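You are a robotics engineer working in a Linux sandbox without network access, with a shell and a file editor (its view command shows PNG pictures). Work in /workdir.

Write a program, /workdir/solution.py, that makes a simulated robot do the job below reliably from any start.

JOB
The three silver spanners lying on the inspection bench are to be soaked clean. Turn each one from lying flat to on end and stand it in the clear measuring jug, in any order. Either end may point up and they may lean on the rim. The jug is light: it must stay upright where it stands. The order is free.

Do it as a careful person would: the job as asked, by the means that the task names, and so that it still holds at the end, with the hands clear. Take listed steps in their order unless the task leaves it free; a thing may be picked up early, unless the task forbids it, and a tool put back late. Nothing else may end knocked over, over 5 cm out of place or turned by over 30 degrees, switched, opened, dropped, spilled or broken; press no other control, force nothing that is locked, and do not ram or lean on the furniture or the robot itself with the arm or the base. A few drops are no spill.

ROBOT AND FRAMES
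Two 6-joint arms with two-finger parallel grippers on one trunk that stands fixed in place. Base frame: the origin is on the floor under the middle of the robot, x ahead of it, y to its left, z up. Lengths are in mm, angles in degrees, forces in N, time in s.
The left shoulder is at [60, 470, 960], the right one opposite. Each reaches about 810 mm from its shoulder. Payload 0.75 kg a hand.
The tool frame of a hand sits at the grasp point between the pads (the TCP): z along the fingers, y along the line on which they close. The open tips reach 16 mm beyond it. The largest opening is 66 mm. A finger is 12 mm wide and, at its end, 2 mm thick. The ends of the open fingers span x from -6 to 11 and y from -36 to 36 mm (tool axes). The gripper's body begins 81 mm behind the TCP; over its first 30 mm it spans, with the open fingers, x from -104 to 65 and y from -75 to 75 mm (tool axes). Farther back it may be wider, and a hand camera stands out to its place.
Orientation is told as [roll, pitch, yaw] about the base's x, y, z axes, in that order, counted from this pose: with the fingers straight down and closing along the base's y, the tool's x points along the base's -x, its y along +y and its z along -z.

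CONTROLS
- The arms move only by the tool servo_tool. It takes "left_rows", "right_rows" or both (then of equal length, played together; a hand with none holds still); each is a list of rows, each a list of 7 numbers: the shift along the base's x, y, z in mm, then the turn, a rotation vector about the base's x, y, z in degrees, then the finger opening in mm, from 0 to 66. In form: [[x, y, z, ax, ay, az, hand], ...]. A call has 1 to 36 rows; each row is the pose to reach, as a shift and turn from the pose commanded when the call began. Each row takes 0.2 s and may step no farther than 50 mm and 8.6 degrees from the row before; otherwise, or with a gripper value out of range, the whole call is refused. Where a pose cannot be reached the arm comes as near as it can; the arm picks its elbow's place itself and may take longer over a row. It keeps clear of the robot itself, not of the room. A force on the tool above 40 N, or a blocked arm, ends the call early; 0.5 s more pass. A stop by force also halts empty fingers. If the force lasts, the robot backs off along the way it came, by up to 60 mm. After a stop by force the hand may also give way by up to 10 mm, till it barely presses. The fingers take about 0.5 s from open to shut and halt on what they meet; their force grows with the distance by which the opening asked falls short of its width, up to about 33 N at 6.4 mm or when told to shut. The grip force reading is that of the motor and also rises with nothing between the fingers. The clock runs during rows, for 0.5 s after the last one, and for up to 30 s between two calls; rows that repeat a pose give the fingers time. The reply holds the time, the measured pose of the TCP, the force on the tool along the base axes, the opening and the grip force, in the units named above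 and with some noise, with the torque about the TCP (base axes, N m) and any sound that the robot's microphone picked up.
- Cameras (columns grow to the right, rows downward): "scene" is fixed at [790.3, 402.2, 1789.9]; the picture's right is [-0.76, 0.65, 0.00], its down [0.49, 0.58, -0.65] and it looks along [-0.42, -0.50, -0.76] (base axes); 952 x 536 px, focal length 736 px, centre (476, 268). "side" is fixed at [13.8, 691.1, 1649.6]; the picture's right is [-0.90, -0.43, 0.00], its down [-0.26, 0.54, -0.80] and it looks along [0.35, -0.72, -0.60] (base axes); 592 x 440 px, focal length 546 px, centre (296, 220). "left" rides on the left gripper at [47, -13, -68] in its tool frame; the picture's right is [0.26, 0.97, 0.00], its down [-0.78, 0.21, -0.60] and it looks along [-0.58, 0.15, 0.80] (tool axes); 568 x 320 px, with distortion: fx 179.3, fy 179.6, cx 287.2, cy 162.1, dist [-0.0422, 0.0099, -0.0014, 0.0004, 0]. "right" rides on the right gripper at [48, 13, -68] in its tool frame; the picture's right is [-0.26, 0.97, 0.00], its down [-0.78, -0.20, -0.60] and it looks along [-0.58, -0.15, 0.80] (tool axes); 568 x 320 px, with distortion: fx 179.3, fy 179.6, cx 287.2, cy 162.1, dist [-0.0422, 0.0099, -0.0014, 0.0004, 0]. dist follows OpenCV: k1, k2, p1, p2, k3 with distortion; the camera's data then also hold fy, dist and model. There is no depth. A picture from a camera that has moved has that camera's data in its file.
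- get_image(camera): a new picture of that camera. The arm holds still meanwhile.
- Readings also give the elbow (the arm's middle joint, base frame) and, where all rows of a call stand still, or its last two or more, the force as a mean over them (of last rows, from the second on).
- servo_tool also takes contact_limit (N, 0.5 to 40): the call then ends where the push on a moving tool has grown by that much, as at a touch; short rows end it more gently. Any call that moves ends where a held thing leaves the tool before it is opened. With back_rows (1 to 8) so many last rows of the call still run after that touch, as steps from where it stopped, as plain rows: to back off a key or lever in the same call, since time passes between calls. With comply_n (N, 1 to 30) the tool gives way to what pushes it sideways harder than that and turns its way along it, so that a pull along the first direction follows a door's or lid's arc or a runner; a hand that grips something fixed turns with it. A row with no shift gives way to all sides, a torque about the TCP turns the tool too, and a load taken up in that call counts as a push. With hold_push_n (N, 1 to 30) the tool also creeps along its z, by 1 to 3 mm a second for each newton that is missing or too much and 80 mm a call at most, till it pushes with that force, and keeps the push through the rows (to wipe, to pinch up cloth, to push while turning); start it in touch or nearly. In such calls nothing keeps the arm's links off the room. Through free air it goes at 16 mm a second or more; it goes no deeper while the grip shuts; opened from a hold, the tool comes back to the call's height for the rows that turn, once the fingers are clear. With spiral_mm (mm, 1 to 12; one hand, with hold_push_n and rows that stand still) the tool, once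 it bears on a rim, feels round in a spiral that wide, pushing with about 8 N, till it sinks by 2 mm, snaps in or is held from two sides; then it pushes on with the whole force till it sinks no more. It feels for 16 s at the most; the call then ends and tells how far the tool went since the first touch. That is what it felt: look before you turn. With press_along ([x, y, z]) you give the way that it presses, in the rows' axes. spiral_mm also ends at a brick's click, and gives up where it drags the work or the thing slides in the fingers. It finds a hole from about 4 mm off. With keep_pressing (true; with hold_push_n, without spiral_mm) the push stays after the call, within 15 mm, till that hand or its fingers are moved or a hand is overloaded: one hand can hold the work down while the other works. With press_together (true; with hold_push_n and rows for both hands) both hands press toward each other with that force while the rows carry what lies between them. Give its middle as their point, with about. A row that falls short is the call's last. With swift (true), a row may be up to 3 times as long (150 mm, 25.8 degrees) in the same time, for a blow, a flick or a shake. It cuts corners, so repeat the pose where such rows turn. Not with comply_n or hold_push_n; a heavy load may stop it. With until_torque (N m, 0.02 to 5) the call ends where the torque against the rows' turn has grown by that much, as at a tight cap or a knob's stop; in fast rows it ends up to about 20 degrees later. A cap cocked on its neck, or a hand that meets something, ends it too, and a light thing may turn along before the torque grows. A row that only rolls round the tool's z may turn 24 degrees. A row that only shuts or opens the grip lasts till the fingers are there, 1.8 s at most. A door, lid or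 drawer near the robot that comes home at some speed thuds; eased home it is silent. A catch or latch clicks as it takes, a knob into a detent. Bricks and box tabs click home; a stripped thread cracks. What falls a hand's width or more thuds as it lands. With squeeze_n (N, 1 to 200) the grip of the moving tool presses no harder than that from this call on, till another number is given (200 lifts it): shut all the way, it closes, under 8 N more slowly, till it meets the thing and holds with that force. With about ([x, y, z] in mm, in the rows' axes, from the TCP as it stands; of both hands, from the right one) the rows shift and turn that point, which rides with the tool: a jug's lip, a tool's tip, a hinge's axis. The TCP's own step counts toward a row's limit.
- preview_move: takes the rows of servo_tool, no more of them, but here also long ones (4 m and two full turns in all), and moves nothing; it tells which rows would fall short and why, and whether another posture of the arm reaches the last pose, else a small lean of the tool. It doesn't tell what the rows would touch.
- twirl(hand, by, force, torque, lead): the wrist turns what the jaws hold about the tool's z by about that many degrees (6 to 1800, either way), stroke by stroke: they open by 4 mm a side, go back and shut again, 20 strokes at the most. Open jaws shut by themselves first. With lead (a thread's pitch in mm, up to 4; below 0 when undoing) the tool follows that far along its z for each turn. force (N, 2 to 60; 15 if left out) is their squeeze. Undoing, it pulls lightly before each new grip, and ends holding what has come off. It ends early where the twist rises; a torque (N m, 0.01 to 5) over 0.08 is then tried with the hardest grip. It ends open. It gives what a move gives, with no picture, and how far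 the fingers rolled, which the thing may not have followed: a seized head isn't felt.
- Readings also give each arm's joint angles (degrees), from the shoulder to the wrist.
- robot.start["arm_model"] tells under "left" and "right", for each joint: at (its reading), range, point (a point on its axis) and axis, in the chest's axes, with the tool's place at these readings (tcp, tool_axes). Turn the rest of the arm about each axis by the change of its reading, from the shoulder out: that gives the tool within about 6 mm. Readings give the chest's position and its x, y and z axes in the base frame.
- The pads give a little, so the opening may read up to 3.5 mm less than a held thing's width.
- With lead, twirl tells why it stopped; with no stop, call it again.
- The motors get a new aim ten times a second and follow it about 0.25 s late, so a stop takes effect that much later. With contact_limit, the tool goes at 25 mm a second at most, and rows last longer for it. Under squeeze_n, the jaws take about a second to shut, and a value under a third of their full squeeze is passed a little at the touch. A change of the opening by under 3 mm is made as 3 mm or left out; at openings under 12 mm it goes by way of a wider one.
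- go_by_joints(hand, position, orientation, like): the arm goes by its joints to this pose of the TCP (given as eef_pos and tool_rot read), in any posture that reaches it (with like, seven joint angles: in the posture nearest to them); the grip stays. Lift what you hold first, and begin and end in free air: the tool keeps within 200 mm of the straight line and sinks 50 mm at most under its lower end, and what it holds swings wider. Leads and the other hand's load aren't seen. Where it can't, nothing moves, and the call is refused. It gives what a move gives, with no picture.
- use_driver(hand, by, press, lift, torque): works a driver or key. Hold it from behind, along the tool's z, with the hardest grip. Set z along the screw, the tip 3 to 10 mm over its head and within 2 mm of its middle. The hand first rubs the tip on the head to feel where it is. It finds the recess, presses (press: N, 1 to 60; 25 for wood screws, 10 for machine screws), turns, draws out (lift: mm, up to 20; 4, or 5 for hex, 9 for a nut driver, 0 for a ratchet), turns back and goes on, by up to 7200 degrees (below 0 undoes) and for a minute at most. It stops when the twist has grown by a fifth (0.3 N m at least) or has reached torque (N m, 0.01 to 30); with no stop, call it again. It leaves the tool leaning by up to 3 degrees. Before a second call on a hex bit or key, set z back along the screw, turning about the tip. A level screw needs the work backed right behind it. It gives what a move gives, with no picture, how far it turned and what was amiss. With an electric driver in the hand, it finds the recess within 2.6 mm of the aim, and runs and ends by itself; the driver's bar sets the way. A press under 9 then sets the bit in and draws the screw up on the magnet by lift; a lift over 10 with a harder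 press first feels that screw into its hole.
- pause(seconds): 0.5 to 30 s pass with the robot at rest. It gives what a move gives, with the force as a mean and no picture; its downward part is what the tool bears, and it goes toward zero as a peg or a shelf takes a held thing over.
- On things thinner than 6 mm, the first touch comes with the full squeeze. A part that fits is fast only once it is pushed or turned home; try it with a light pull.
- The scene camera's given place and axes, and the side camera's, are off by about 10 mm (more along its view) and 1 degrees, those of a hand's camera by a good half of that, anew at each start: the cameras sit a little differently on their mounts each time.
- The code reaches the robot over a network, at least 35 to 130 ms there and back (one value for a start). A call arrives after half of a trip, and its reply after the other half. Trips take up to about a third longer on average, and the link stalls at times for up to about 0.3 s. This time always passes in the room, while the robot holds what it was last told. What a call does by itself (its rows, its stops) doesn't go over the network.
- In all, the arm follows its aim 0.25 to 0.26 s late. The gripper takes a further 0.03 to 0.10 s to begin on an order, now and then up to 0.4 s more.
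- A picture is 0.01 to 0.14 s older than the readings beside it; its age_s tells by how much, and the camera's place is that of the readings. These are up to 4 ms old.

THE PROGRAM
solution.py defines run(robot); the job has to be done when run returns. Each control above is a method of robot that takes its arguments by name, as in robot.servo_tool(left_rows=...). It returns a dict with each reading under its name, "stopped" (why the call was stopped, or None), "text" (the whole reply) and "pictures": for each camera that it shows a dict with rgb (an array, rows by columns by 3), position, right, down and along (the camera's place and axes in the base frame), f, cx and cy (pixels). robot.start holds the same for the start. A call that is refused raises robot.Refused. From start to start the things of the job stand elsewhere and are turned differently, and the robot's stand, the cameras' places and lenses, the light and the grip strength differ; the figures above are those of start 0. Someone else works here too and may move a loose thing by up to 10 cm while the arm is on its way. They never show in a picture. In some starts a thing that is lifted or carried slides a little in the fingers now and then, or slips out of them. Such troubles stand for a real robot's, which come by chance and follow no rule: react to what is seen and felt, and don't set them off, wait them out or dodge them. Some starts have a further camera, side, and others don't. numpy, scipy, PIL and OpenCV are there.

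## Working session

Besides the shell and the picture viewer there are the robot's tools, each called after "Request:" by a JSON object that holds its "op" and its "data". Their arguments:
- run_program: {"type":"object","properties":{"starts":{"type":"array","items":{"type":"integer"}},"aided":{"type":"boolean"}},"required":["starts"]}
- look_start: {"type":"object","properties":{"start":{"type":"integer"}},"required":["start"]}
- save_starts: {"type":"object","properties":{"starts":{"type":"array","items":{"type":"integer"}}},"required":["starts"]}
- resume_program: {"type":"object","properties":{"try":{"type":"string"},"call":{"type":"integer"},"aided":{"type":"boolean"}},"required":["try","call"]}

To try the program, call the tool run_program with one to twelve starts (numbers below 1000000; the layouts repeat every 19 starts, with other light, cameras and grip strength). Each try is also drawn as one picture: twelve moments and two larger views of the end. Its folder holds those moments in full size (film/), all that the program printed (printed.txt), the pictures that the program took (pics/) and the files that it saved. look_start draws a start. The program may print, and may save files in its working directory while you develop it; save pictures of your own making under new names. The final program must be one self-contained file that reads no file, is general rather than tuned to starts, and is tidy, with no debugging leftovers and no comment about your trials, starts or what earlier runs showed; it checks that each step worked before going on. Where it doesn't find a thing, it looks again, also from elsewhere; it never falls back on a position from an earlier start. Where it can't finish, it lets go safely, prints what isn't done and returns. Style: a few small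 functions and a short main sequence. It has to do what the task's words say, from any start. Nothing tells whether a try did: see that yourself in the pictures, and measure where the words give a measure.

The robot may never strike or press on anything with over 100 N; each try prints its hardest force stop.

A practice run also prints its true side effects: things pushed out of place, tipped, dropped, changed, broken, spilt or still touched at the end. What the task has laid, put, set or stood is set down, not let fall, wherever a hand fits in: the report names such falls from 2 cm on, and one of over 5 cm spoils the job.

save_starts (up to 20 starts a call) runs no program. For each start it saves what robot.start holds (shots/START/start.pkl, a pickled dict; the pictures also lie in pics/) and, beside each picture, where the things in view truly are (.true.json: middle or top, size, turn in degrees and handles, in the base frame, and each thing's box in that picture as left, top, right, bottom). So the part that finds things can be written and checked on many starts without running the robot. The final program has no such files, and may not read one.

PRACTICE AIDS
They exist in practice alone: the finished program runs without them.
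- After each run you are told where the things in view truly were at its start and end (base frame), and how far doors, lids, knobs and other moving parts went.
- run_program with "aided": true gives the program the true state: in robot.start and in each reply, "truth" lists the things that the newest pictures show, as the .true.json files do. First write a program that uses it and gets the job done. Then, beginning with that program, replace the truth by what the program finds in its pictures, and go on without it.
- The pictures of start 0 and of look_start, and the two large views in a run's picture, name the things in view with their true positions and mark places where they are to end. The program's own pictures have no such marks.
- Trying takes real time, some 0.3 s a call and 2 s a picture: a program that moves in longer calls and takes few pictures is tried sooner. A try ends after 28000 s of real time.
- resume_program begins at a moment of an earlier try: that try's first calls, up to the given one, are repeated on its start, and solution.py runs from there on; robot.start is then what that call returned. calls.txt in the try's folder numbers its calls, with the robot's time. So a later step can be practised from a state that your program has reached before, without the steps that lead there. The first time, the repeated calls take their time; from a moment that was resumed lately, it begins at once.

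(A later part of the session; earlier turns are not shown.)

```bash
cd /workdir && cat src/b_vision.py
```

```text
# ---------------------------------------------------------------- seeing

def strokes(points, step):
    """Cuts a polyline into short pieces of equal length."""
    points = np.asarray(points, float)
    run = np.r_[0, np.cumsum(norm(np.diff(points, axis=0), axis=1))]
    cuts = np.linspace(0, run[-1], max(2, round(run[-1] / step) + 1))
    line = np.stack([np.interp(cuts, run, column) for column in points.T], 1)
    return np.stack([line[:-1], line[1:]], 1)


def arc(centre, radius, first=0, last=360):
    return centre + radius * heading(np.linspace(first, last, 60))


def spanner_outline(size):
    """The edges of shank, ring and fork, each running with the metal on its left."""
    half, ring, head = LENGTHS[size] / 2, 0.7 * size + 1.4, 1.16 * size
    along = np.linspace(2 * ring - half, half - 2.1 * size, 8)
    width = size * np.array([0.45, 0.45, 0.46, 0.46, 0.47, 0.49, 0.54, 0.67])
    shank = [strokes(vec(along, -side * width)[::side], 7) for side in (1, -1)]
    slot = size * vec([0.9, -0.26, -0.53, -0.26, 0.9], [-0.52, -0.52, 0, 0.52, 0.52])
    fork = np.r_[arc((0, 0, 0), head, -130, -39), slot, arc((0, 0, 0), head, 39, 130)]
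    fork = place(frame((half - 1.05 * size, 0.16 * size, 0), (0, 0, 16)), fork)
    return [np.concatenate(shank), strokes(arc((ring - half, 0, 0), ring, 40, 320), 4), strokes(fork, 4)]


def spanner_boxes(size):
    half, ring, head, shank = LENGTHS[size] / 2, 0.7 * size + 1.4, 1.14 * size, 0.55 * size
    return [((-half, -ring, -5), (2 * ring - half, ring, 5)), ((-half, -shank, -3), (half, shank, 3)),
            ((half - 1.8 * head, -head, -4), (half, head, 4))]


def silhouette(size, eye):
    """The outline as seen from a point so near that the spanner's thickness shows."""
    parts = []
    for part, thickness in zip(spanner_outline(size), (0.18, 0.64, 0.4)):
        inward = np.cross(vec(z=1), part[:, 1] - part[:, 0])
        face = np.sign(np.sum(inward * (eye - part[:, 0]), 1) * eye[2])
        parts.append(part + vec(z=face * size * thickness / 2)[:, None])
    return parts


def jug_outline(eye):
    """Rim, foot and flanks of the jug as seen from a point in its own frame."""
    slant = (JUG_FOOT + (JUG_RIM - JUG_FOOT) * eye[2] / JUG_HEIGHT) / norm(eye[:2])
    sides = heading(bearing(eye) + np.degrees(np.arccos(min(slant, 0.95))) * np.array([1, -1]))
    flanks = [strokes([side * JUG_FOOT, side * JUG_RIM + vec(z=JUG_HEIGHT)], 7) for side in sides]
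    return [strokes(arc((0, 0, JUG_HEIGHT), JUG_RIM), 7), strokes(arc((0, 0, 2), JUG_FOOT), 7), np.concatenate(flanks)]


class View:
    """A picture with its camera, ready for matching outlines against its edges."""

    def __init__(self, picture):
        self.lens, self.rgb, self.blurred = picture, np.uint8(picture["rgb"]), {}
        self.focal = np.array([picture["f"], picture.get("fy", picture["f"])])
        self.centre = np.array([picture["cx"], picture["cy"]]) - 0.5
        self.dist = np.array(picture.get("dist", np.zeros(5)), float)
        self.pose = frame(picture["position"])
        self.pose[:3, :3] = np.c_[picture["right"], picture["down"], picture["along"]]
        self.grey = cv2.GaussianBlur(self.rgb.astype(np.float32).mean(2), (0, 0), 0.6)
        red, green, blue = cv2.split(cv2.GaussianBlur(self.rgb.astype(np.float32), (0, 0), 0.9))
        self.green = (2 * green - red - blue) / (red + green + blue + 60) / 0.012
        self.colour = np.dstack([np.log(self.grey + 8) / 0.2, self.green])
        self.clear, self.pivot = np.ones(self.grey.shape, np.uint8), spot(self.pose)
        gx, gy = cv2.Scharr(self.grey, -1, 1, 0) / 32, cv2.Scharr(self.grey, -1, 0, 1) / 32
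        power = gx * gx + gy * gy
        self.edges = np.dstack([gy * gy - gx * gx, -2 * gx * gy]) / (power + 8 * np.percentile(power, 30) + 0.3)[..., None]

    def project(self, poses, points):
        """Columns and rows of the points at each pose."""
        x, y, z = np.moveaxis(np.float32(inv(self.pose) @ poses)[..., :3, :] @ np.float32(np.c_[points, np.ones(len(points))].T), -2, 0)
        x, y = np.where(z > 5, x, 1e3) / np.maximum(z, 5), y / np.maximum(z, 5)
        k1, k2, p1, p2, _, fx, fy, cx, cy = np.float32([*self.dist, *self.focal, *self.centre])
        r = np.minimum(x * x + y * y, 6)
        bulge = 1 + k1 * r + k2 * r * r + 2 * p1 * y + 2 * p2 * x
        return cx + fx * (x * bulge + p2 * r), cy + fy * (y * bulge + p1 * r)

    def hide(self, pose, points):
        """Leaves out what lies behind a convex body."""
        ahead = points[place(inv(self.pose) @ pose, points)[:, 2] > 6]
        if len(ahead):
            cv2.fillConvexPoly(self.clear, cv2.convexHull(np.int32(np.stack(self.project(pose, ahead), 1))), 0)
            self.edges, self.blurred = self.edges * cv2.erode(self.clear, None, iterations=2)[..., None], {}

    def hide_spanner(self, size, pose):
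        for box in spanner_boxes(size):
            self.hide(pose, fill([box], 8))

    def sample(self, picture, poses, points):
        return cv2.remap(picture, *self.project(poses, points), cv2.INTER_LINEAR)

    def shows(self, poses, points):
        return cv2.remap(self.clear, *self.project(poses.reshape(-1, 4, 4), points), cv2.INTER_NEAREST) > 0

    def on_bench(self, pixels):
        """Where the pixels lie if they show something as high as a lying spanner."""
        flat = cv2.undistortPoints((pixels.reshape(-1, 1, 2) - self.centre) / self.focal, np.eye(3), self.dist)
        rays = vec(*flat[:, 0].T, 1) @ self.pose[:3, :3].T
        return spot(self.pose) + rays * (BENCH + 6 - self.pose[2, 3]) / np.minimum(rays[:, 2:], -0.01)

    def contrast(self, poses, parts):
        """For each pose and part: how well steel inside the outline stands out from the pale green bench."""
        pieces = np.concatenate(parts)
        inward = unit(np.cross(vec(z=1), pieces[:, 1] - pieces[:, 0]))
        inside, outside = (self.sample(self.colour, poses, pieces.mean(1) + step * inward) for step in (2.5, -6))
        ground = np.median(outside[:, ::5], axis=1, keepdims=True)
        ground = ground + np.clip(outside - ground, -2, 0) * (0.7, 0)
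        inside, outside = inside - ground, outside - ground
        steel = np.clip(0.6 - np.mean(np.tanh(inside[..., 1]), 1, keepdims=True), 0, 1) * (ground[:, :1, 1] < PRESS_GREEN)
        fit = np.exp(-outside[..., 0] ** 2 - outside[..., 1] ** 2) - np.exp(-inside[..., 0] ** 2 - inside[..., 1] ** 2)
        return by_part(fit, parts) * steel

    def match(self, poses, parts, blur):
        """For each pose and part: how well the picture's edges run along the outline."""
        if blur not in self.blurred:
            self.blurred[blur] = cv2.GaussianBlur(self.edges, (0, 0), blur) - 0.7 * cv2.GaussianBlur(self.edges, (0, 0), 3 * blur)
        u, v = self.project(poses, np.concatenate(parts).swapaxes(0, 1).reshape(-1, 3))
        (u, next_u), (v, next_v) = np.hsplit(u, 2), np.hsplit(v, 2)
        du, dv = next_u - u, next_v - v
        seen = cv2.remap(self.blurred[blur], u + du / 2, v + dv / 2, cv2.INTER_LINEAR)
        return by_part((seen[..., 0] * (du * du - dv * dv) + seen[..., 1] * 2 * du * dv) / (du * du + dv * dv + 1e-6), parts)


def by_part(fit, parts):
    return np.stack([piece.mean(1) for piece in np.hsplit(fit, np.cumsum([len(part) for part in parts])[:-1])], 1)


def all_parts(fits, strict=0.5):
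    """A score for a whole outline; the stricter, the more it counts that every part is seen."""
    return (1 - strict) * fits.mean(1) + strict * fits.min(1)


def best_apart(poses, score, count, gap):
    """The best of many poses, no two of them nearer than the gap."""
    value = np.concatenate([score(batch) for batch in np.array_split(poses, len(poses) // 4000 + 1)])
    for _ in range(count):
        if value.max() > 0:
            best = poses[value.argmax()]
            value[norm(spot(poses) - spot(best), axis=1) < gap] = 0
            yield best


def find_lines(view):
    """Poses along the straight edges on the bench that could be those of a shank."""
    lines = cv2.createLineSegmentDetector().detect(np.uint8(view.grey))[0]
    ends = view.on_bench(np.zeros(4) if lines is None else lines).reshape(-1, 2, 3)
    return [frame((a + b) / 2, vec(z=bearing(b - a))) for a, b in ends
            if 40 < norm(b - a) < 220 and np.all((a[:2] > WORK_AREA[0]) & (a[:2] < WORK_AREA[1]))]


def find_streak(view, size, former):
    """A spanner on its edge shows as a streak with bare bench all round, like that at its former place; gives (score, pose)."""
    end, nearby = vec(LENGTHS[size] / 2 - 5), grid(range(-100, 101, 20), range(-40, 41, 10), [0])
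    cap, beyond, nearby = arc(end, 26, -90, 90), end + vec(np.arange(22, 35, 3)), nearby[view.shows(former, nearby)[0]]
    middle, around = np.linspace(-end, end, 60), strokes(np.r_[cap, -cap, cap[:1]], 4)[:, 0]
    rough = np.tanh(cv2.morphologyEx(view.colour[..., 0], cv2.MORPH_GRADIENT, None) / 0.6) ** 2
    seeds = [line @ frame(grid(range(-60, 61, 6), (-2, 2), [0])) for line in find_lines(view) if norm(spot(line - former)) < 250]
    if not seeds or not len(nearby):
        return 0, None
    bench = np.median(view.sample(view.colour, former[None], nearby)[0], 0)

    def likeness(poses):
        ground = (view.sample(view.colour, poses, around) - bench) / (2, 1.5)
        bare = np.mean((abs(ground) < 1).all(2) & view.shows(poses, around), 1)
        unlike_sides = norm(np.mean(ground * np.sign(around[:, 1:2]), 1), axis=1) / 0.3
        on, *off = (view.sample(rough, poses, points) for points in (middle, around, beyond, -beyond))
        calm = np.prod([1 - part.mean(1) for part in off], 0)
        return all_parts(on.reshape(-1, 10, 6).mean(2), 0.8) * calm * bare ** 6 / (1 + unlike_sides ** 2)

    seed = next(best_apart(np.concatenate(seeds), likeness, 1, 0), former)
    x, score = search(lambda x, _: likeness(seed @ on_plane(x)), (6, 2, 1.5), (2, 1, 1), 100)
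    return score, seed @ on_plane(x)


def find_spanners(view):
    """Things that look like lying spanners, as (score, length, pose), the best first."""
    outline = spanner_outline(17)

    def varied(pose, along, across, yaw, length):
        varied = pose @ frame(vec(along, across), vec(z=yaw))
        varied[..., :3, :3] *= abs(length[:, None, None] / LENGTHS[17]) ** np.array([1, 1.7, 1])
        return varied

    def likeness(poses, blur):
        return all_parts(view.contrast(poses, outline) + view.match(poses, outline, blur))

    seeds = find_lines(view)
    if not seeds:
        return []
    seeds = varied(np.array(seeds)[:, None], *grid(np.arange(-49, 50, 7), (-7, 0, 7), (0, 180), (175, 195, 215)).T)
    found = []
    for seed in best_apart(seeds.reshape(-1, 4, 4), lambda poses: view.contrast(poses, outline).mean(1), 12, 25):
        length, start = norm(seed[:3, 0]) * LENGTHS[17], frame(spot(seed), vec(z=bearing(seed[:3, 0])))
        for side in all_ways_round(start):
            x, score = search(lambda x, blur: likeness(varied(side, *(x + (0, 0, 0, length)).T), blur), (6, 2, 2, 12), (2, 2, 1, 1, 1), 100)
            pose, span = side @ frame(vec(*x[:2]), vec(z=x[2])), length + x[3]
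            cut_off = sum(not view.shows(pose, vec([-span / 2 - more, span / 2 + more])).all() for more in (8, 25))
            if score > (0.6, 0.68, 0.8)[cut_off] and 155 < span < 250:
                found.append((score, span, pose))
    found.sort(key=lambda item: -item[0])
    return [item for i, item in enumerate(found) if not any(overlap(item[2], other[2]) for other in found[:i])]


def overlap(first, second):
    """Whether two poses are those of one and the same spanner."""
    between = inv(first) @ second
    return abs(between[0, 3]) < 150 and abs(between[1, 3]) < 20 and abs(between[0, 0]) > 0.97


def find_jug(view, area=WORK_AREA):
    """The place within the area that looks most like the jug, as (score, pose)."""
    places = grid(*(np.arange(a, b, 4) for a, b in area.T), [BENCH])
    to_eye = spot(view.pose) - places
    outline = jug_outline(vec(np.median(norm(to_eye[:, :2], axis=1)), 0, to_eye[0, 2]))
    seeds = best_apart(frame(places, vec(z=bearing(to_eye))), lambda poses: all_parts(view.match(poses, outline, 2)), 8, 20)
    return best_of(fit_jug(view, seed, 10, 2) for seed in seeds)


def fit_jug(view, jug, shift, tilt):
    outline = jug_outline(spot(inv(jug) @ view.pose))
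    return fit(view, jug, outline, (shift, shift, 5, tilt, tilt, 0), (4, 3, 3, 2, 2, 1.5, 1.5, 1, 1, 1))


def fit_mouth(view, jug):
    """Fits the jug from straight above, where only an arc of it shows past the fingers."""
    circles = [strokes(arc((0, 0, height), radius), 3) for height, radius in ((JUG_HEIGHT, JUG_RIM), (2, JUG_FOOT))]
    shifts = grid(range(-22, 23), range(-22, 23), [0])
    scores = view.match(frame(shifts) @ jug, circles, 1) @ (0.7, 0.3) - (norm(shifts, axis=1) / 180) ** 2
    return scores.max(), frame(shifts[scores.argmax()]) @ jug


def fit_lying(view, size, pose):
    return fit(view, pose, spanner_outline(size), (12, 12, 4, 2, 2.5, 4), (4, 3, 3, 2, 2, 1.5, 1.5, 1.5), lying=True)


def fit_held(view, size, pose):
    outline = silhouette(size, spot(inv(pose) @ view.pose))
    return fit(view, pose, outline, (7, 1, 2, 1, 5, 1.5), (8, 6, 6, 4, 4, 4, 3, 3, 3, 2, 2, 2, 2), strict=0, count=500)


def fit_astride(view, size, pose):
    """Fits the shank and the nearer head of a spanner that lies between the open fingers."""
    eye = spot(inv(pose) @ view.pose)
    shank, ring, fork = silhouette(size, eye)
    blurs = (8, 6, 6, 4, 4, 3, 3, 2, 2, 2, 1.5, 1.5, 1, 1, 1)
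    return fit(view, pose, [shank, fork if eye[0] > 0 else ring], (7, 6, 3, 1, 3, 3), blurs, strict=0.9, count=500)


def fit_from_near(view, size, pose):
    """Fits a lying spanner whose nearer head is large enough to show which end is which."""
    ways = all_ways_round(best_of(fit_lying(view, size, guess) for guess in pose @ frame(vec(y=[0, -14, 14])))[1])
    fits = [fit_lying(view, size, way) for way in ways]
    scores = [score + fit_astride(view, size, way)[0] for (score, _), way in zip(fits, ways)]
    return fits[np.argmax(np.add(scores, (0.06, 0.02, 0, 0)))]


def fit_standing(view, size, pose, jug):
    """Fits a spanner that leans in the jug, where its foot may have slid; gives (score, shift from the jug)."""
    end, outline, spread = np.sign(pose[2, 0]), spanner_outline(size), np.array([16, 16, 16, 20])
    foot = foot_of(size, pose) * (1, 1, 0)

    def varied(x, y, swing, twist):
        return at_rest(size, end, foot + vec(x, y), bearing(end * pose[:3, 0]) + swing, bearing(pose[:3, 2]) + swing + twist)

    def score(x, blur):
        poses = jug @ varied(*x.T)
        edge_on = excess(0.35, abs(unit(spot(inv(poses) @ view.pose))[:, 2]), 0.5)
        doubt = 0.005 / blur * np.sum((x / spread) ** 2, 1) + excess(norm(foot[:2] + x[:, :2], axis=1), JUG_FOOT - 6, 20)
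        return view.match(poses, outline, blur).mean(1) - doubt - edge_on

    x, value = search(score, spread, (3, 2, 2, 1.5, 1.5, 1, 1, 1), 500)
    return value, varied(*x)


def fit(view, pose, outline, spread, blurs, lying=False, strict=0.5, count=300):
    """Shifts and turns an outline near a pose till its parts in view lie on the picture's edges; gives (score, pose)."""
    shown = [view.shows(pose, part[:, 0])[0] for part in outline]
    outline = [part[pieces] for part, pieces in zip(outline, shown) if pieces.mean() > 0.25]
    if not outline:
        return 0, pose
    pivot = spot(inv(pose) @ frame(view.pivot))

    def varied(x):
        return pose @ frame(x[..., :3] - np.cross(np.radians(x[..., 3:]), pivot) * (0, 0, 1), x[..., 3:])

    def score(x, blur):
        poses, doubt = varied(x), np.sum((x / np.maximum(spread, 1e-9)) ** 2, 1)
        if lying:
            return all_parts(view.match(poses, outline, blur) + view.contrast(poses, outline)) - 0.015 * doubt
        return all_parts(view.match(poses, outline, blur), strict) - 0.005 / blur * doubt

    x, value = search(score, spread, blurs, count)
    return value * np.concatenate(shown).mean() ** 0.5, varied(x)


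def find_press(views):
    """The pose of the green press, which towers over everything else near the spanners, or None."""
    votes = [np.float32(np.where(view.green > PRESS_GREEN, 1, -0.7 * (view.grey > 70)))[::4, ::4].copy() for view in views]
    body, corners = fill(PRESS_BODY, 60), fill(PRESS_BODY, 1000)

    def on_green(poses):
        return sum(cv2.remap(vote, *np.divide(view.project(poses, body), 4), cv2.INTER_LINEAR).mean(1) for view, vote in zip(views, votes))

    def covered(poses):
        total = np.zeros(len(poses))
        for view, vote in zip(views, votes):
            for i, boxes in enumerate(np.int32(np.dstack(view.project(poses, corners)) / 4 + 0.5).reshape(len(poses), -1, 8, 2)):
                mask = np.zeros(vote.shape, np.uint8)
                for box in boxes[abs(boxes).max((1, 2)) < 500]:
                    cv2.fillConvexPoly(mask, cv2.convexHull(box), 1)
                total[i] += vote[mask > 0].sum() / (np.sum(vote > 0) + 300)
        return total

    def refined(seed):
        x, score = search(lambda x, _: covered(seed @ on_plane(x)), (60, 60, 30), (2, 2, 1, 1, 1, 1), 200)
        return score, seed @ on_plane(x)

    x, y, yaw = grid(*(np.arange(a, b, 25) for a, b in WORK_AREA.T), np.arange(0, 360, 45)).T
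    seeds = best_apart(frame(vec(x, y, BENCH), vec(z=yaw)), on_green, 1, 0)
    return best_of(refined(seed @ frame(turn=vec(z=yaw))) for seed in seeds for yaw in (0, 90, 180, 270))[1]


def find_mount(view, tool, opening):
    """Where the hand camera truly sits on the tool, from where it sees the fingertips; gives (score, pose)."""
    edges = [vec([12, 7, -3, -13], side * (opening / 2 + np.array([5.5, 0, 0, 1.2])), [-4, 16, 16, -24]) for side in (1, -1)]
    outline = [strokes(edge[i:i + 2], 2) for edge in edges for i in range(3)]
    shifts = grid(np.arange(-21, 22, 1.5), np.arange(-21, 22, 1.5), np.arange(-39, 40, 2)) @ view.pose[:3, :3].T
    seeds = best_apart(frame(shifts) @ tool, lambda poses: all_parts(view.match(poses, outline, 2)), 4, 5)
    score, fingers = best_of(fit(view, seed, outline, (2, 2, 2, 0.4, 0.4, 0.4), (1.5, 1, 1, 1, 1)) for seed in [tool, *seeds])
    return score, inv(fingers) @ view.pose


def best_of(results):
    return max(results, key=lambda result: result[0], default=(0, None))
```

```bash
cd /workdir && cat src/c_plan.py
```

```text
# ---------------------------------------------------------------- planning

def euler(order, *angles):
    return Rotation.from_euler(order, np.stack(angles, -1), degrees=True)


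def elbow_bend(reach):
    return np.degrees(np.arccos(np.minimum(reach / (2 * LINK), 1)))


def posture(hand, tool):
    """The wrist's distance, bearing and angle from the vertical, seen from the shoulder, and its three joint angles."""
    wrist = spot(tool) - WRIST_TO_TCP * tool[..., :3, 2] - SHOULDERS[hand]
    reach, pan, slope = norm(wrist, axis=-1), bearing(wrist), np.degrees(np.arccos(unit(wrist)[..., 2]))
    turn = euler("ZY", pan, slope + elbow_bend(reach)).inv() * Rotation.from_matrix(tool[..., :3, :3])
    return np.concatenate([vec(reach, pan, slope), turn.as_euler("ZYZ", degrees=True)], -1)


def tool_at(hand, postures):
    reach, pan, slope, *joints = postures.T
    turn = euler("ZY", pan, slope + elbow_bend(reach)) * euler("ZYZ", *joints)
    wrist = SHOULDERS[hand] + euler("ZY", pan, slope).apply(vec(z=reach))
    return frame(wrist, turn.as_rotvec(degrees=True)) @ frame(vec(z=WRIST_TO_TCP))


def lifted(hand, tool, height):
    """The tool raised as by the shoulder alone, which keeps it in reach."""
    out = (spot(tool) - SHOULDERS[hand]) * (1, 1, 0)
    return raised(about(spot(tool), np.degrees(np.cross(out, vec(z=height)) / np.sum(out ** 2, -1, keepdims=True))) @ tool, height)


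def strain(hand, tools):
    """A cost that grows near full stretch, joint limits and a straight wrist."""
    reach, _, slope, roll, bend, twist = posture(hand, tools).T
    return (excess(reach, 540, 15) + excess(reach, 577, 2.5) + excess(230, reach, 15)
            + excess(10, slope, 0.5) + excess(slope - elbow_bend(reach), 72, 3)
            + excess(abs(roll), 145, 8) + excess(abs(twist), 150, 8) + excess(20, bend, 4) + excess(bend, 112, 4))


def hand_points(opening):
    fingers = [((low, -opening / 2 - thick, back), (high, opening / 2 + thick, front)) for low, high, thick, back, front in
               ((-4, 9, 3, 0, 16), (-12, 17, 11, -25, -8), (-22, 25, 28, -81, -40))]
    return fill(fingers + HAND_BODY, 16)


class World:
    """What is known of the bench. Standing spanners are kept by their shift from the jug."""

    def __init__(self):
        self.jug, self.press, self.filling_hand = frame(), None, None
        self.lying, self.standing, self.places, self.snags, self.bumps = {}, {}, [], [], []
        self.jug_lost, self.dropped, self.tries = True, set(), Counter()
        self.surveys = self.regrips = self.knocks = 0

    def missing(self):
        """The parts of the job that are not known to be done."""
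        sizes = [size for size in LENGTHS if size in self.lying or size in self.dropped or size not in self.standing]
        return [f"standing the {size} mm spanner in the jug" for size in sizes] + ["finding the jug upright"] * self.jug_lost

    def room(self, points, but=None):
        """The distance from each point to the nearest thing other than the given spanner."""
        things = [(pose, spanner_boxes(size)) for size, pose in self.lying.items() if size != but]
        things += [(self.jug @ pose, spanner_boxes(size)) for size, pose in self.standing.items()]
        things += [] if self.press is None else [(self.press, PRESS_ROOM)]
        x, y, z = np.moveaxis(points - spot(self.jug), -1, 0)
        inner, outer = (np.interp(z, (0, 125, JUG_HEIGHT), (JUG_FOOT, JUG_RIM - 1, top)) for top in (JUG_RIM, JUG_SPOUT))
        room = np.hypot(np.hypot(x, y) - np.clip(np.hypot(x, y), inner, outer), np.maximum(z - JUG_HEIGHT, 0)) - 1
        for pose, boxes in things:
            local = np.float32(np.moveaxis(place(inv(pose), points), -1, 0)).copy()
            for box in boxes:
                room = np.minimum(room, np.sqrt(sum((axis - np.clip(axis, a, b)) ** 2 for axis, a, b in zip(local, *box))))
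        return room

    def gap(self, size, poses):
        """How near the spanner comes to anything else at each pose."""
        return self.room(place(poses, fill(spanner_boxes(size), 12)), size).min(-1)

    def pinned(self, size):
        """Whether a dropped spanner lies across this one, and there is still hope to lift it off."""
        lines = {n: place(pose, vec(np.linspace(-0.45, 0.45, 30) * LENGTHS[n])) for n, pose in self.lying.items()}
        return any(norm(lines[size][:, None] - lines[other], axis=2).min() < 18 and self.tries[other] < 8
                   for other in self.dropped & lines.keys() - {size})

    def cost(self, hand, tools, but=None):
        return strain(hand, tools) + self.crowding(hand, tools, OPEN, but)

    def crowding(self, hand, tools, opening, but=None):
        """A cost that grows as hand and forearm come near things, or near where they were stopped."""
        points = hand_points(opening)
        wanted = np.minimum(4 + 0.2 * (FINGERTIP[2] - points[:, 2]), 22)
        reach, pan, slope = posture(hand, tools).T[:3]
        elbow = SHOULDERS[hand] + euler("ZY", pan, slope - elbow_bend(reach)).apply(vec(z=LINK))
        forearm = np.linspace(elbow, spot(tools @ frame(vec(z=-WRIST_TO_TCP))), 12, axis=1)
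        room, arm_room = self.room(place(tools, points), but), self.room(forearm).min(1)
        return (excess(wanted, room, wanted / 5).max(1) + excess(3, room, 1).sum(1) + excess(60, arm_room, 10)
                + excess(25, arm_room, 2) + sum(excess(60, norm(spot(tools) - bump, axis=1), 15) for bump in self.bumps))


def grip_pose(end, offset, lean, skew=0, side=0, off_centre=0):
    """The tool in the frame of a lying spanner; it leans toward the end that will point up (0: fork, 180: ring)."""
    return (frame(turn=vec(z=end)) @ frame(vec(offset, off_centre, -6), vec(z=skew)) @ frame(turn=vec(side))
            @ frame(turn=vec(y=lean)) @ frame(turn=vec(180)) @ frame(-vec(*FINGERTIP)))


def squared(grip):
    """The grip with the shank flat against the pads and midway between them."""
    turn = np.degrees(np.cross(grip[:3, 1], vec(y=np.sign(grip[1, 1]))))
    return frame(vec(y=-grip[1, 3])) @ about(spot(grip), turn) @ grip


def face_up(spanner):
    return frame(spot(spanner), vec(z=bearing(spanner[:3, 0])))


def way_in(size, grip, entry, foot, leaning, lean, facing):
    """The spanner's poses, as shifts from the jug: from upright over the rim down to the floor, and last at rest on the rim."""
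    slant = heading(leaning) * np.tan(np.radians(lean))[..., None]
    end, facing = np.sign(grip[0, 0]), facing + 180 * (grip[2, 2] < 0)
    stations = (entry, 175, 0), (entry, 120, 0.2), (foot - 3 * heading(facing), 70, 0.6), (foot, 30, 0.85), (foot, JUG_FLOOR, 1)
    way = [on_end(size, end, low + vec(z=height), vec(z=1) + share * slant, facing) for low, height, share in stations]
    return way + [at_rest(size, end, foot, leaning, facing)]


def footing(world, size, poses):
    """A cost that grows as the lower head comes near the jug's wall, down on another spanner or where it was held up before."""
    end, edge = np.sign(poses[0, 2, 0]), heading([-90, -45, -20, 0, 20, 45, 90])
    radius = spanner_boxes(size)[0 if end > 0 else 2][1][1]
    head = place(poses, (radius * edge + vec(LENGTHS[size] / 2 - radius)) * -end)
    cost = excess(norm((head - spot(world.jug))[..., :2], axis=2), JUG_FOOT - 9, 1.5).max(1)
    room = world.room(head[:, :, None] + vec(z=np.arange(0, 85, 14)), size).min(2)
    cost += excess(9, room, 5).max(1) + excess(4, room, 1) @ (edge[:, 0] ** 2 + 0.15)
    return cost + sum(excess(20, norm(foot_of(size, poses) - spot(world.jug) - snag, axis=1), 6) for snag in world.snags)


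def plan_stand(world, hand, size, grip, now=None):
    """The best way to stand a spanner that is held with this grip, as (cost, way in).

    It leans well away from the hand, so that it cannot topple back, and stops short of the rim, which would rock the jug.
    """
    usual, spread = np.array([(-8, 0, bearing(spot(world.jug) - SHOULDERS[hand]), LEAN, 0, 10), (12, 18, 30, 3, 12, 6)])
    more_to_come = len(world.standing.keys() | {size}) < len(LENGTHS)

    def way(x):
        ahead, aside, leaning, lean, twist, back = (usual + x).T
        foot = ahead[..., None] * heading(leaning) + aside[..., None] * heading(leaning + 90)
        return way_in(size, grip, foot / 4 - back[..., None] * heading(leaning + twist), foot, leaning, lean, leaning + twist)

    def score(x, _):
        entry, _, half, low, final, _ = (world.jug @ poses for poses in way(x))
        ahead, aside, _, lean, *_ = (usual + x).T
        cost = 0.5 * np.sum((x / spread) ** 2, 1) + excess(LEAN, lean, 1) + excess(LANE, abs(aside), 5) * more_to_come
        cost += excess(np.hypot(ahead + np.tan(np.radians(lean)) * JUG_HEIGHT, aside), JUG_RIM - 10, 1.5)
        cost += np.max([strain(hand, poses @ grip) for poses in (entry, half, final)], 0) + footing(world, size, final)
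        if now is not None:
            cost += excess(abs(posture(hand, final @ grip)[:, 5] - posture(hand, now)[5]), 90, 40)
        good = np.argsort(cost)[:120]
        gaps = world.gap(size, np.array([half, low, final])[:, good]).min(0)
        cost[good] += world.crowding(hand, final[good] @ grip, size + 14, size) + excess(8, gaps, 3) - 1e6
        return -cost - 1e6

    x, value = search(score, spread, (3, 2, 1, 1), 120) if now is None else search(score, spread, (3, 3, 2, 2, 1, 1, 1), 300)
    return -value, way(x)


def plan_drags(world, hand, size):
    """Yields (cost, grip, goal) for shifting a spanner to where another has lain. Fingers set askew turn it as they shut."""
    spanner = face_up(world.lying[size])
    kinds = grid([0, 180], [0, 18, 38], [0, 20, 32, 44], [0, -12, 12, -24, 24], [0, -6, 6], [0])
    if world.gap(size, spanner) < 15:
        kinds = np.r_[kinds, grid([0, 180], range(-52, 53, 13), [0, 20, 40], [0, -15, 15], [0], [-9, 9])]
    grips = grip_pose(*kinds.T)
    turns = grips @ inv(grip_pose(*(kinds * (1, 1, 1, 0, 1, 0)).T))
    costs = (world.cost(hand, spanner @ grips, size) + np.sum((kinds[:, 1:] / (30, 50, 15, 5, 6)) ** 2, 1)
             + excess(min(world.gap(size, spanner), 18), world.gap(size, spanner @ turns), 1.5))
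    grip, turn = grips[costs.argmin()], turns[costs.argmin()]
    for former, share in product(world.places, (0, 0.3)):
        goal = frame(share * spot(spanner - former)) @ former @ frame(turn=vec(z=180 * (former[:3, 0] @ spanner[:3, 0] < 0)))
        tools = raised(blend(spanner @ grip, goal @ grip, np.linspace(0, 1, 6)), [0, 24, 24, 24, 24, 0])
        tight, gaps = world.cost(hand, tools, size), world.gap(size, tools @ inv(grip) @ turn)
        cost = max(costs.min(), tight[1:-1].max()) + tight[-1] + excess(12, gaps[-1], 1) + excess(min(gaps[0], 10), gaps[1:-1].min(), 1)
        yield cost + 2 + norm(spot(goal - spanner)) / 60, grip, goal @ turn


def ways_to_take(world, hands, size):
    """Yields (cost, hand that stands the spanner, its grip, first move), with and without a drag by one of the hands before."""
    spanner, near = face_up(world.lying[size]), 52 - 1.8 * size
    end, offset, lean = np.r_[grid([0], [near], range(-4, 38, 8)), grid([180], [near + 3, 38, 46], range(-4, 38, 8))].T
    grips = grip_pose(end, offset, lean)
    drags = [(cost + 3 * i, hand, grip, goal) for i, hand in enumerate(hands) for cost, grip, goal in plan_drags(world, hand, size)]
    for hand in SHOULDERS:
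        crosswise = bool(world.standing) and hand != world.filling_hand
        liking = 25 * crosswise + ((lean - 8) / 20) ** 4 + (offset - near) * (1 + 4 * world.regrips) / 15
        for cost, grip in zip(liking + world.cost(hand, spanner @ grips, size), grips) if hand in hands else []:
            yield cost + 3 * hands.index(hand), hand, grip, (hand, size, grip, None)
        for drag_cost, dragger, drag, goal in drags:
            for cost, grip in zip(liking + world.cost(hand, goal @ grips, size), grips):
                yield cost + drag_cost + 3 * (hand != dragger), hand, grip, (dragger, size, drag, goal)


def plan_pick(world, hands):
    """The next move, as (hand, size, grip, goal). With a goal, the spanner is first to be laid there, where it is easier to take.

    The shortest goes first if it can, as the fingers reach deepest into the jug for it.
    One hand stands them all if it can, so that they lean side by side.
    """
    options = []
    for rank, size in enumerate(sorted(world.lying, key=lambda size: (world.tries[size] // 4, size))):
        waiting = 20 * rank + 500 * world.pinned(size)
        options += [(cost + waiting, size, *rest) for cost, *rest in ways_to_take(world, hands, size)]
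    best, choice, stand_costs = np.inf, None, {}
    for cost, size, hand, grip, move in sorted(options, key=lambda option: option[0]):
        key = hand, size, grip.tobytes()
        if key not in stand_costs and cost + 1 < best and len(stand_costs) < 30:
            stand_costs[key] = plan_stand(world, hand, size, grip)[0]
            if cost + stand_costs[key] < best:
                best, choice = cost + stand_costs[key], move
    return choice


def unseen(arm, tools, pose, outline, off=15):
    """For each tool pose, the share of an outline that the hand camera would miss, if the thing lay a little off."""
    points = (np.concatenate(outline)[::3, :1] + grid([-off, off], [-off, off], [0])).reshape(-1, 3)
    view = arm.view if arm.held else arm.empty_view
    return 1 - view.shows(view.pose @ inv(tools @ arm.mount) @ pose, points).mean(1)


def over_spanner(world, size, grip, skews, heights):
    """Tool poses over a lying spanner, and how unlike the grip each is turned."""
    offset, lean, skew, side, height = grid([30, 60, 90], range(-20, 41, 10), skews, range(-30, 31, 15), heights).T
    grips = grip_pose(180 * (grip[0, 0] < 0), offset, lean, skew, side)
    grips = grips @ frame(vec(z=height / grips[:, 2, 2]))
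    return face_up(world.lying[size]) @ grips, np.sum((grips - grip)[:, :3, :3] ** 2, (1, 2))


def plan_high_looks(world, arm, size, grip):
    """Tool poses from which the spanner is seen with plenty of bench around it, and the jug too."""
    tools, unlike = over_spanner(world, size, grip, [0, -20, 20, -50, 50, -80, 80], [160, 190, 230, 270])
    doubts = [15, 50] + [90] * (size in world.dropped or world.tries[size] > 1)
    cost = sum(25 * unseen(arm, tools, world.lying[size], spanner_outline(size), off) for off in doubts)
    cost += 10 * unseen(arm, tools, world.jug, jug_outline(vec(999))) + unlike + 9 * np.sum(tools[:, :2, 2] ** 2, 1)
    return cheapest(world, arm.hand, tools, cost + tools[:, 2, 3] / 60)


def plan_near_looks(world, arm, size, grip):
    """Tool poses much like the grip, so that the arm errs the same way, from which the whole spanner is seen."""
    tools, unlike = over_spanner(world, size, grip, [0, -20, 20], [45, 65, 90])
    cost = 40 * unseen(arm, tools, world.lying[size], spanner_outline(size)) + 8 * unlike + 9 * np.sum(tools[:, :2, 2] ** 2, 1)
    return cheapest(world, arm.hand, tools, cost + norm(spot(tools - face_up(world.lying[size]) @ grip), axis=1) / 30)


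def cheapest(world, hand, tools, cost):
    """Yields the cheapest of the tool poses, then up to two more in free air that lie well away from those before."""
    cost = cost + strain(hand, tools)
    for count in range(3):
        good = np.argsort(cost)[:250]
        crowding = world.crowding(hand, tools[good], WIDEST)
        best = np.argmin(cost[good] + crowding)
        if count == 0 or crowding[best] < 20:
            yield tools[good[best]]
        cost += excess(150, norm(spot(tools) - spot(tools[good[best]]), axis=1), 20)


def exposure(world, arm, tools):
    """A cost that grows as a load is carried high, or away from the middle of the things on the bench and so toward its edges."""
    if not arm.held:
        return np.zeros(len(tools))
    middle = np.mean([spot(pose) for pose in (world.jug, world.press, *world.places) if pose is not None], 0)
    away = spot(tools @ inv(arm.grip)) - middle
    return excess(norm(away[:, :2], axis=1), 30, 40) + excess(away[:, 2], 220, 80)


def plan_jug_looks(world, arm, tool):
    """Places over the bench for the tool, turned much as it is, from which the jug is seen past fingers and load."""
    back, aside, height, dip, swing = grid(range(0, 241, 30), range(-180, 181, 30), range(210, 361, 30), [0, 10, 20], [0, -15, 15]).T
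    ahead = bearing(tool[:3, 2])
    places = place(frame(spot(world.jug), vec(z=ahead)), vec(-back, aside, height))
    tools = frame(places, vec(z=swing)) @ frame(turn=dip[:, None] * heading(ahead + 90)) @ frame(-spot(tool)) @ tool
    hidden = unseen(arm, tools, world.jug, jug_outline(vec(999)))
    cost = 20 * hidden + 50 * hidden ** 2 + norm(vec(back, aside, height - 180), axis=1) / 40 + (dip + abs(swing)) / 15
    cost += excess(70, world.room(place(tools, arm.load())).min(1), 8) + exposure(world, arm, tools)
    return cheapest(world, arm.hand, tools, cost)


def arched_route(arm, goal, arch, count):
    """Tool poses that lead to the goal joint by joint, bulging out, left and up. A load goes by the straight way instead."""
    first, last = posture(arm.hand, np.array([arm.tool, goal]))
    time = np.linspace(0, np.pi, count)[:, None]
    share, bulge = (1 - np.cos(time)) / 2, np.sin(time) * arch
    postures = first + share * (last - first)
    postures[:, :3] += bulge / (1, 8, -8)
    line = spot(arm.tool) + share * (spot(goal) - spot(arm.tool)) + place(frame(turn=vec(z=last[1])), bulge)
    for _ in range(12 if arm.held else 0):
        tools = tool_at(arm.hand, postures)
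        postures[:, :3] = posture(arm.hand, frame((line - spot(tools)) / 2) @ tools)[:, :3]
    return tool_at(arm.hand, postures)


def plan_route(world, arm, goal):
    """The route that best keeps arm and load clear of things, and a load low over the bench, or None."""

    def cost(arch):
        tools = arched_route(arm, goal, arch, 20)
        points = place(tools, np.r_[arm.load(), fill(HAND_BODY, 1000)])
        room = np.minimum(world.room(points), points[..., 2] - BENCH).min(1)
        wanted = np.min([room[end] + norm(points - points[end], axis=2).max(1) / 3 for end in (0, -1)], 0)
        costs = world.cost(arm.hand, tools) + excess(np.minimum(wanted, 70), room, 10) + excess(np.minimum(wanted, 40), room, 3)
        exposed = exposure(world, arm, tools)
        return costs.mean() + costs.max() / 4 + exposed.mean() + exposed.max() + np.sum((arch / 250) ** 2)

    arches = np.r_[grid([0, -60, -130], [0, -80, 80], [0, 40, 70, 110, 180]), grid([0, -60], [-200, 200], [0, 70])]
    tools = arched_route(arm, goal, min(arches, key=cost), 201)
    crowding = world.crowding(arm.hand, tools[::8], OPEN)
    return tools if crowding.max() < 150 + 2 * crowding[0] else None
```

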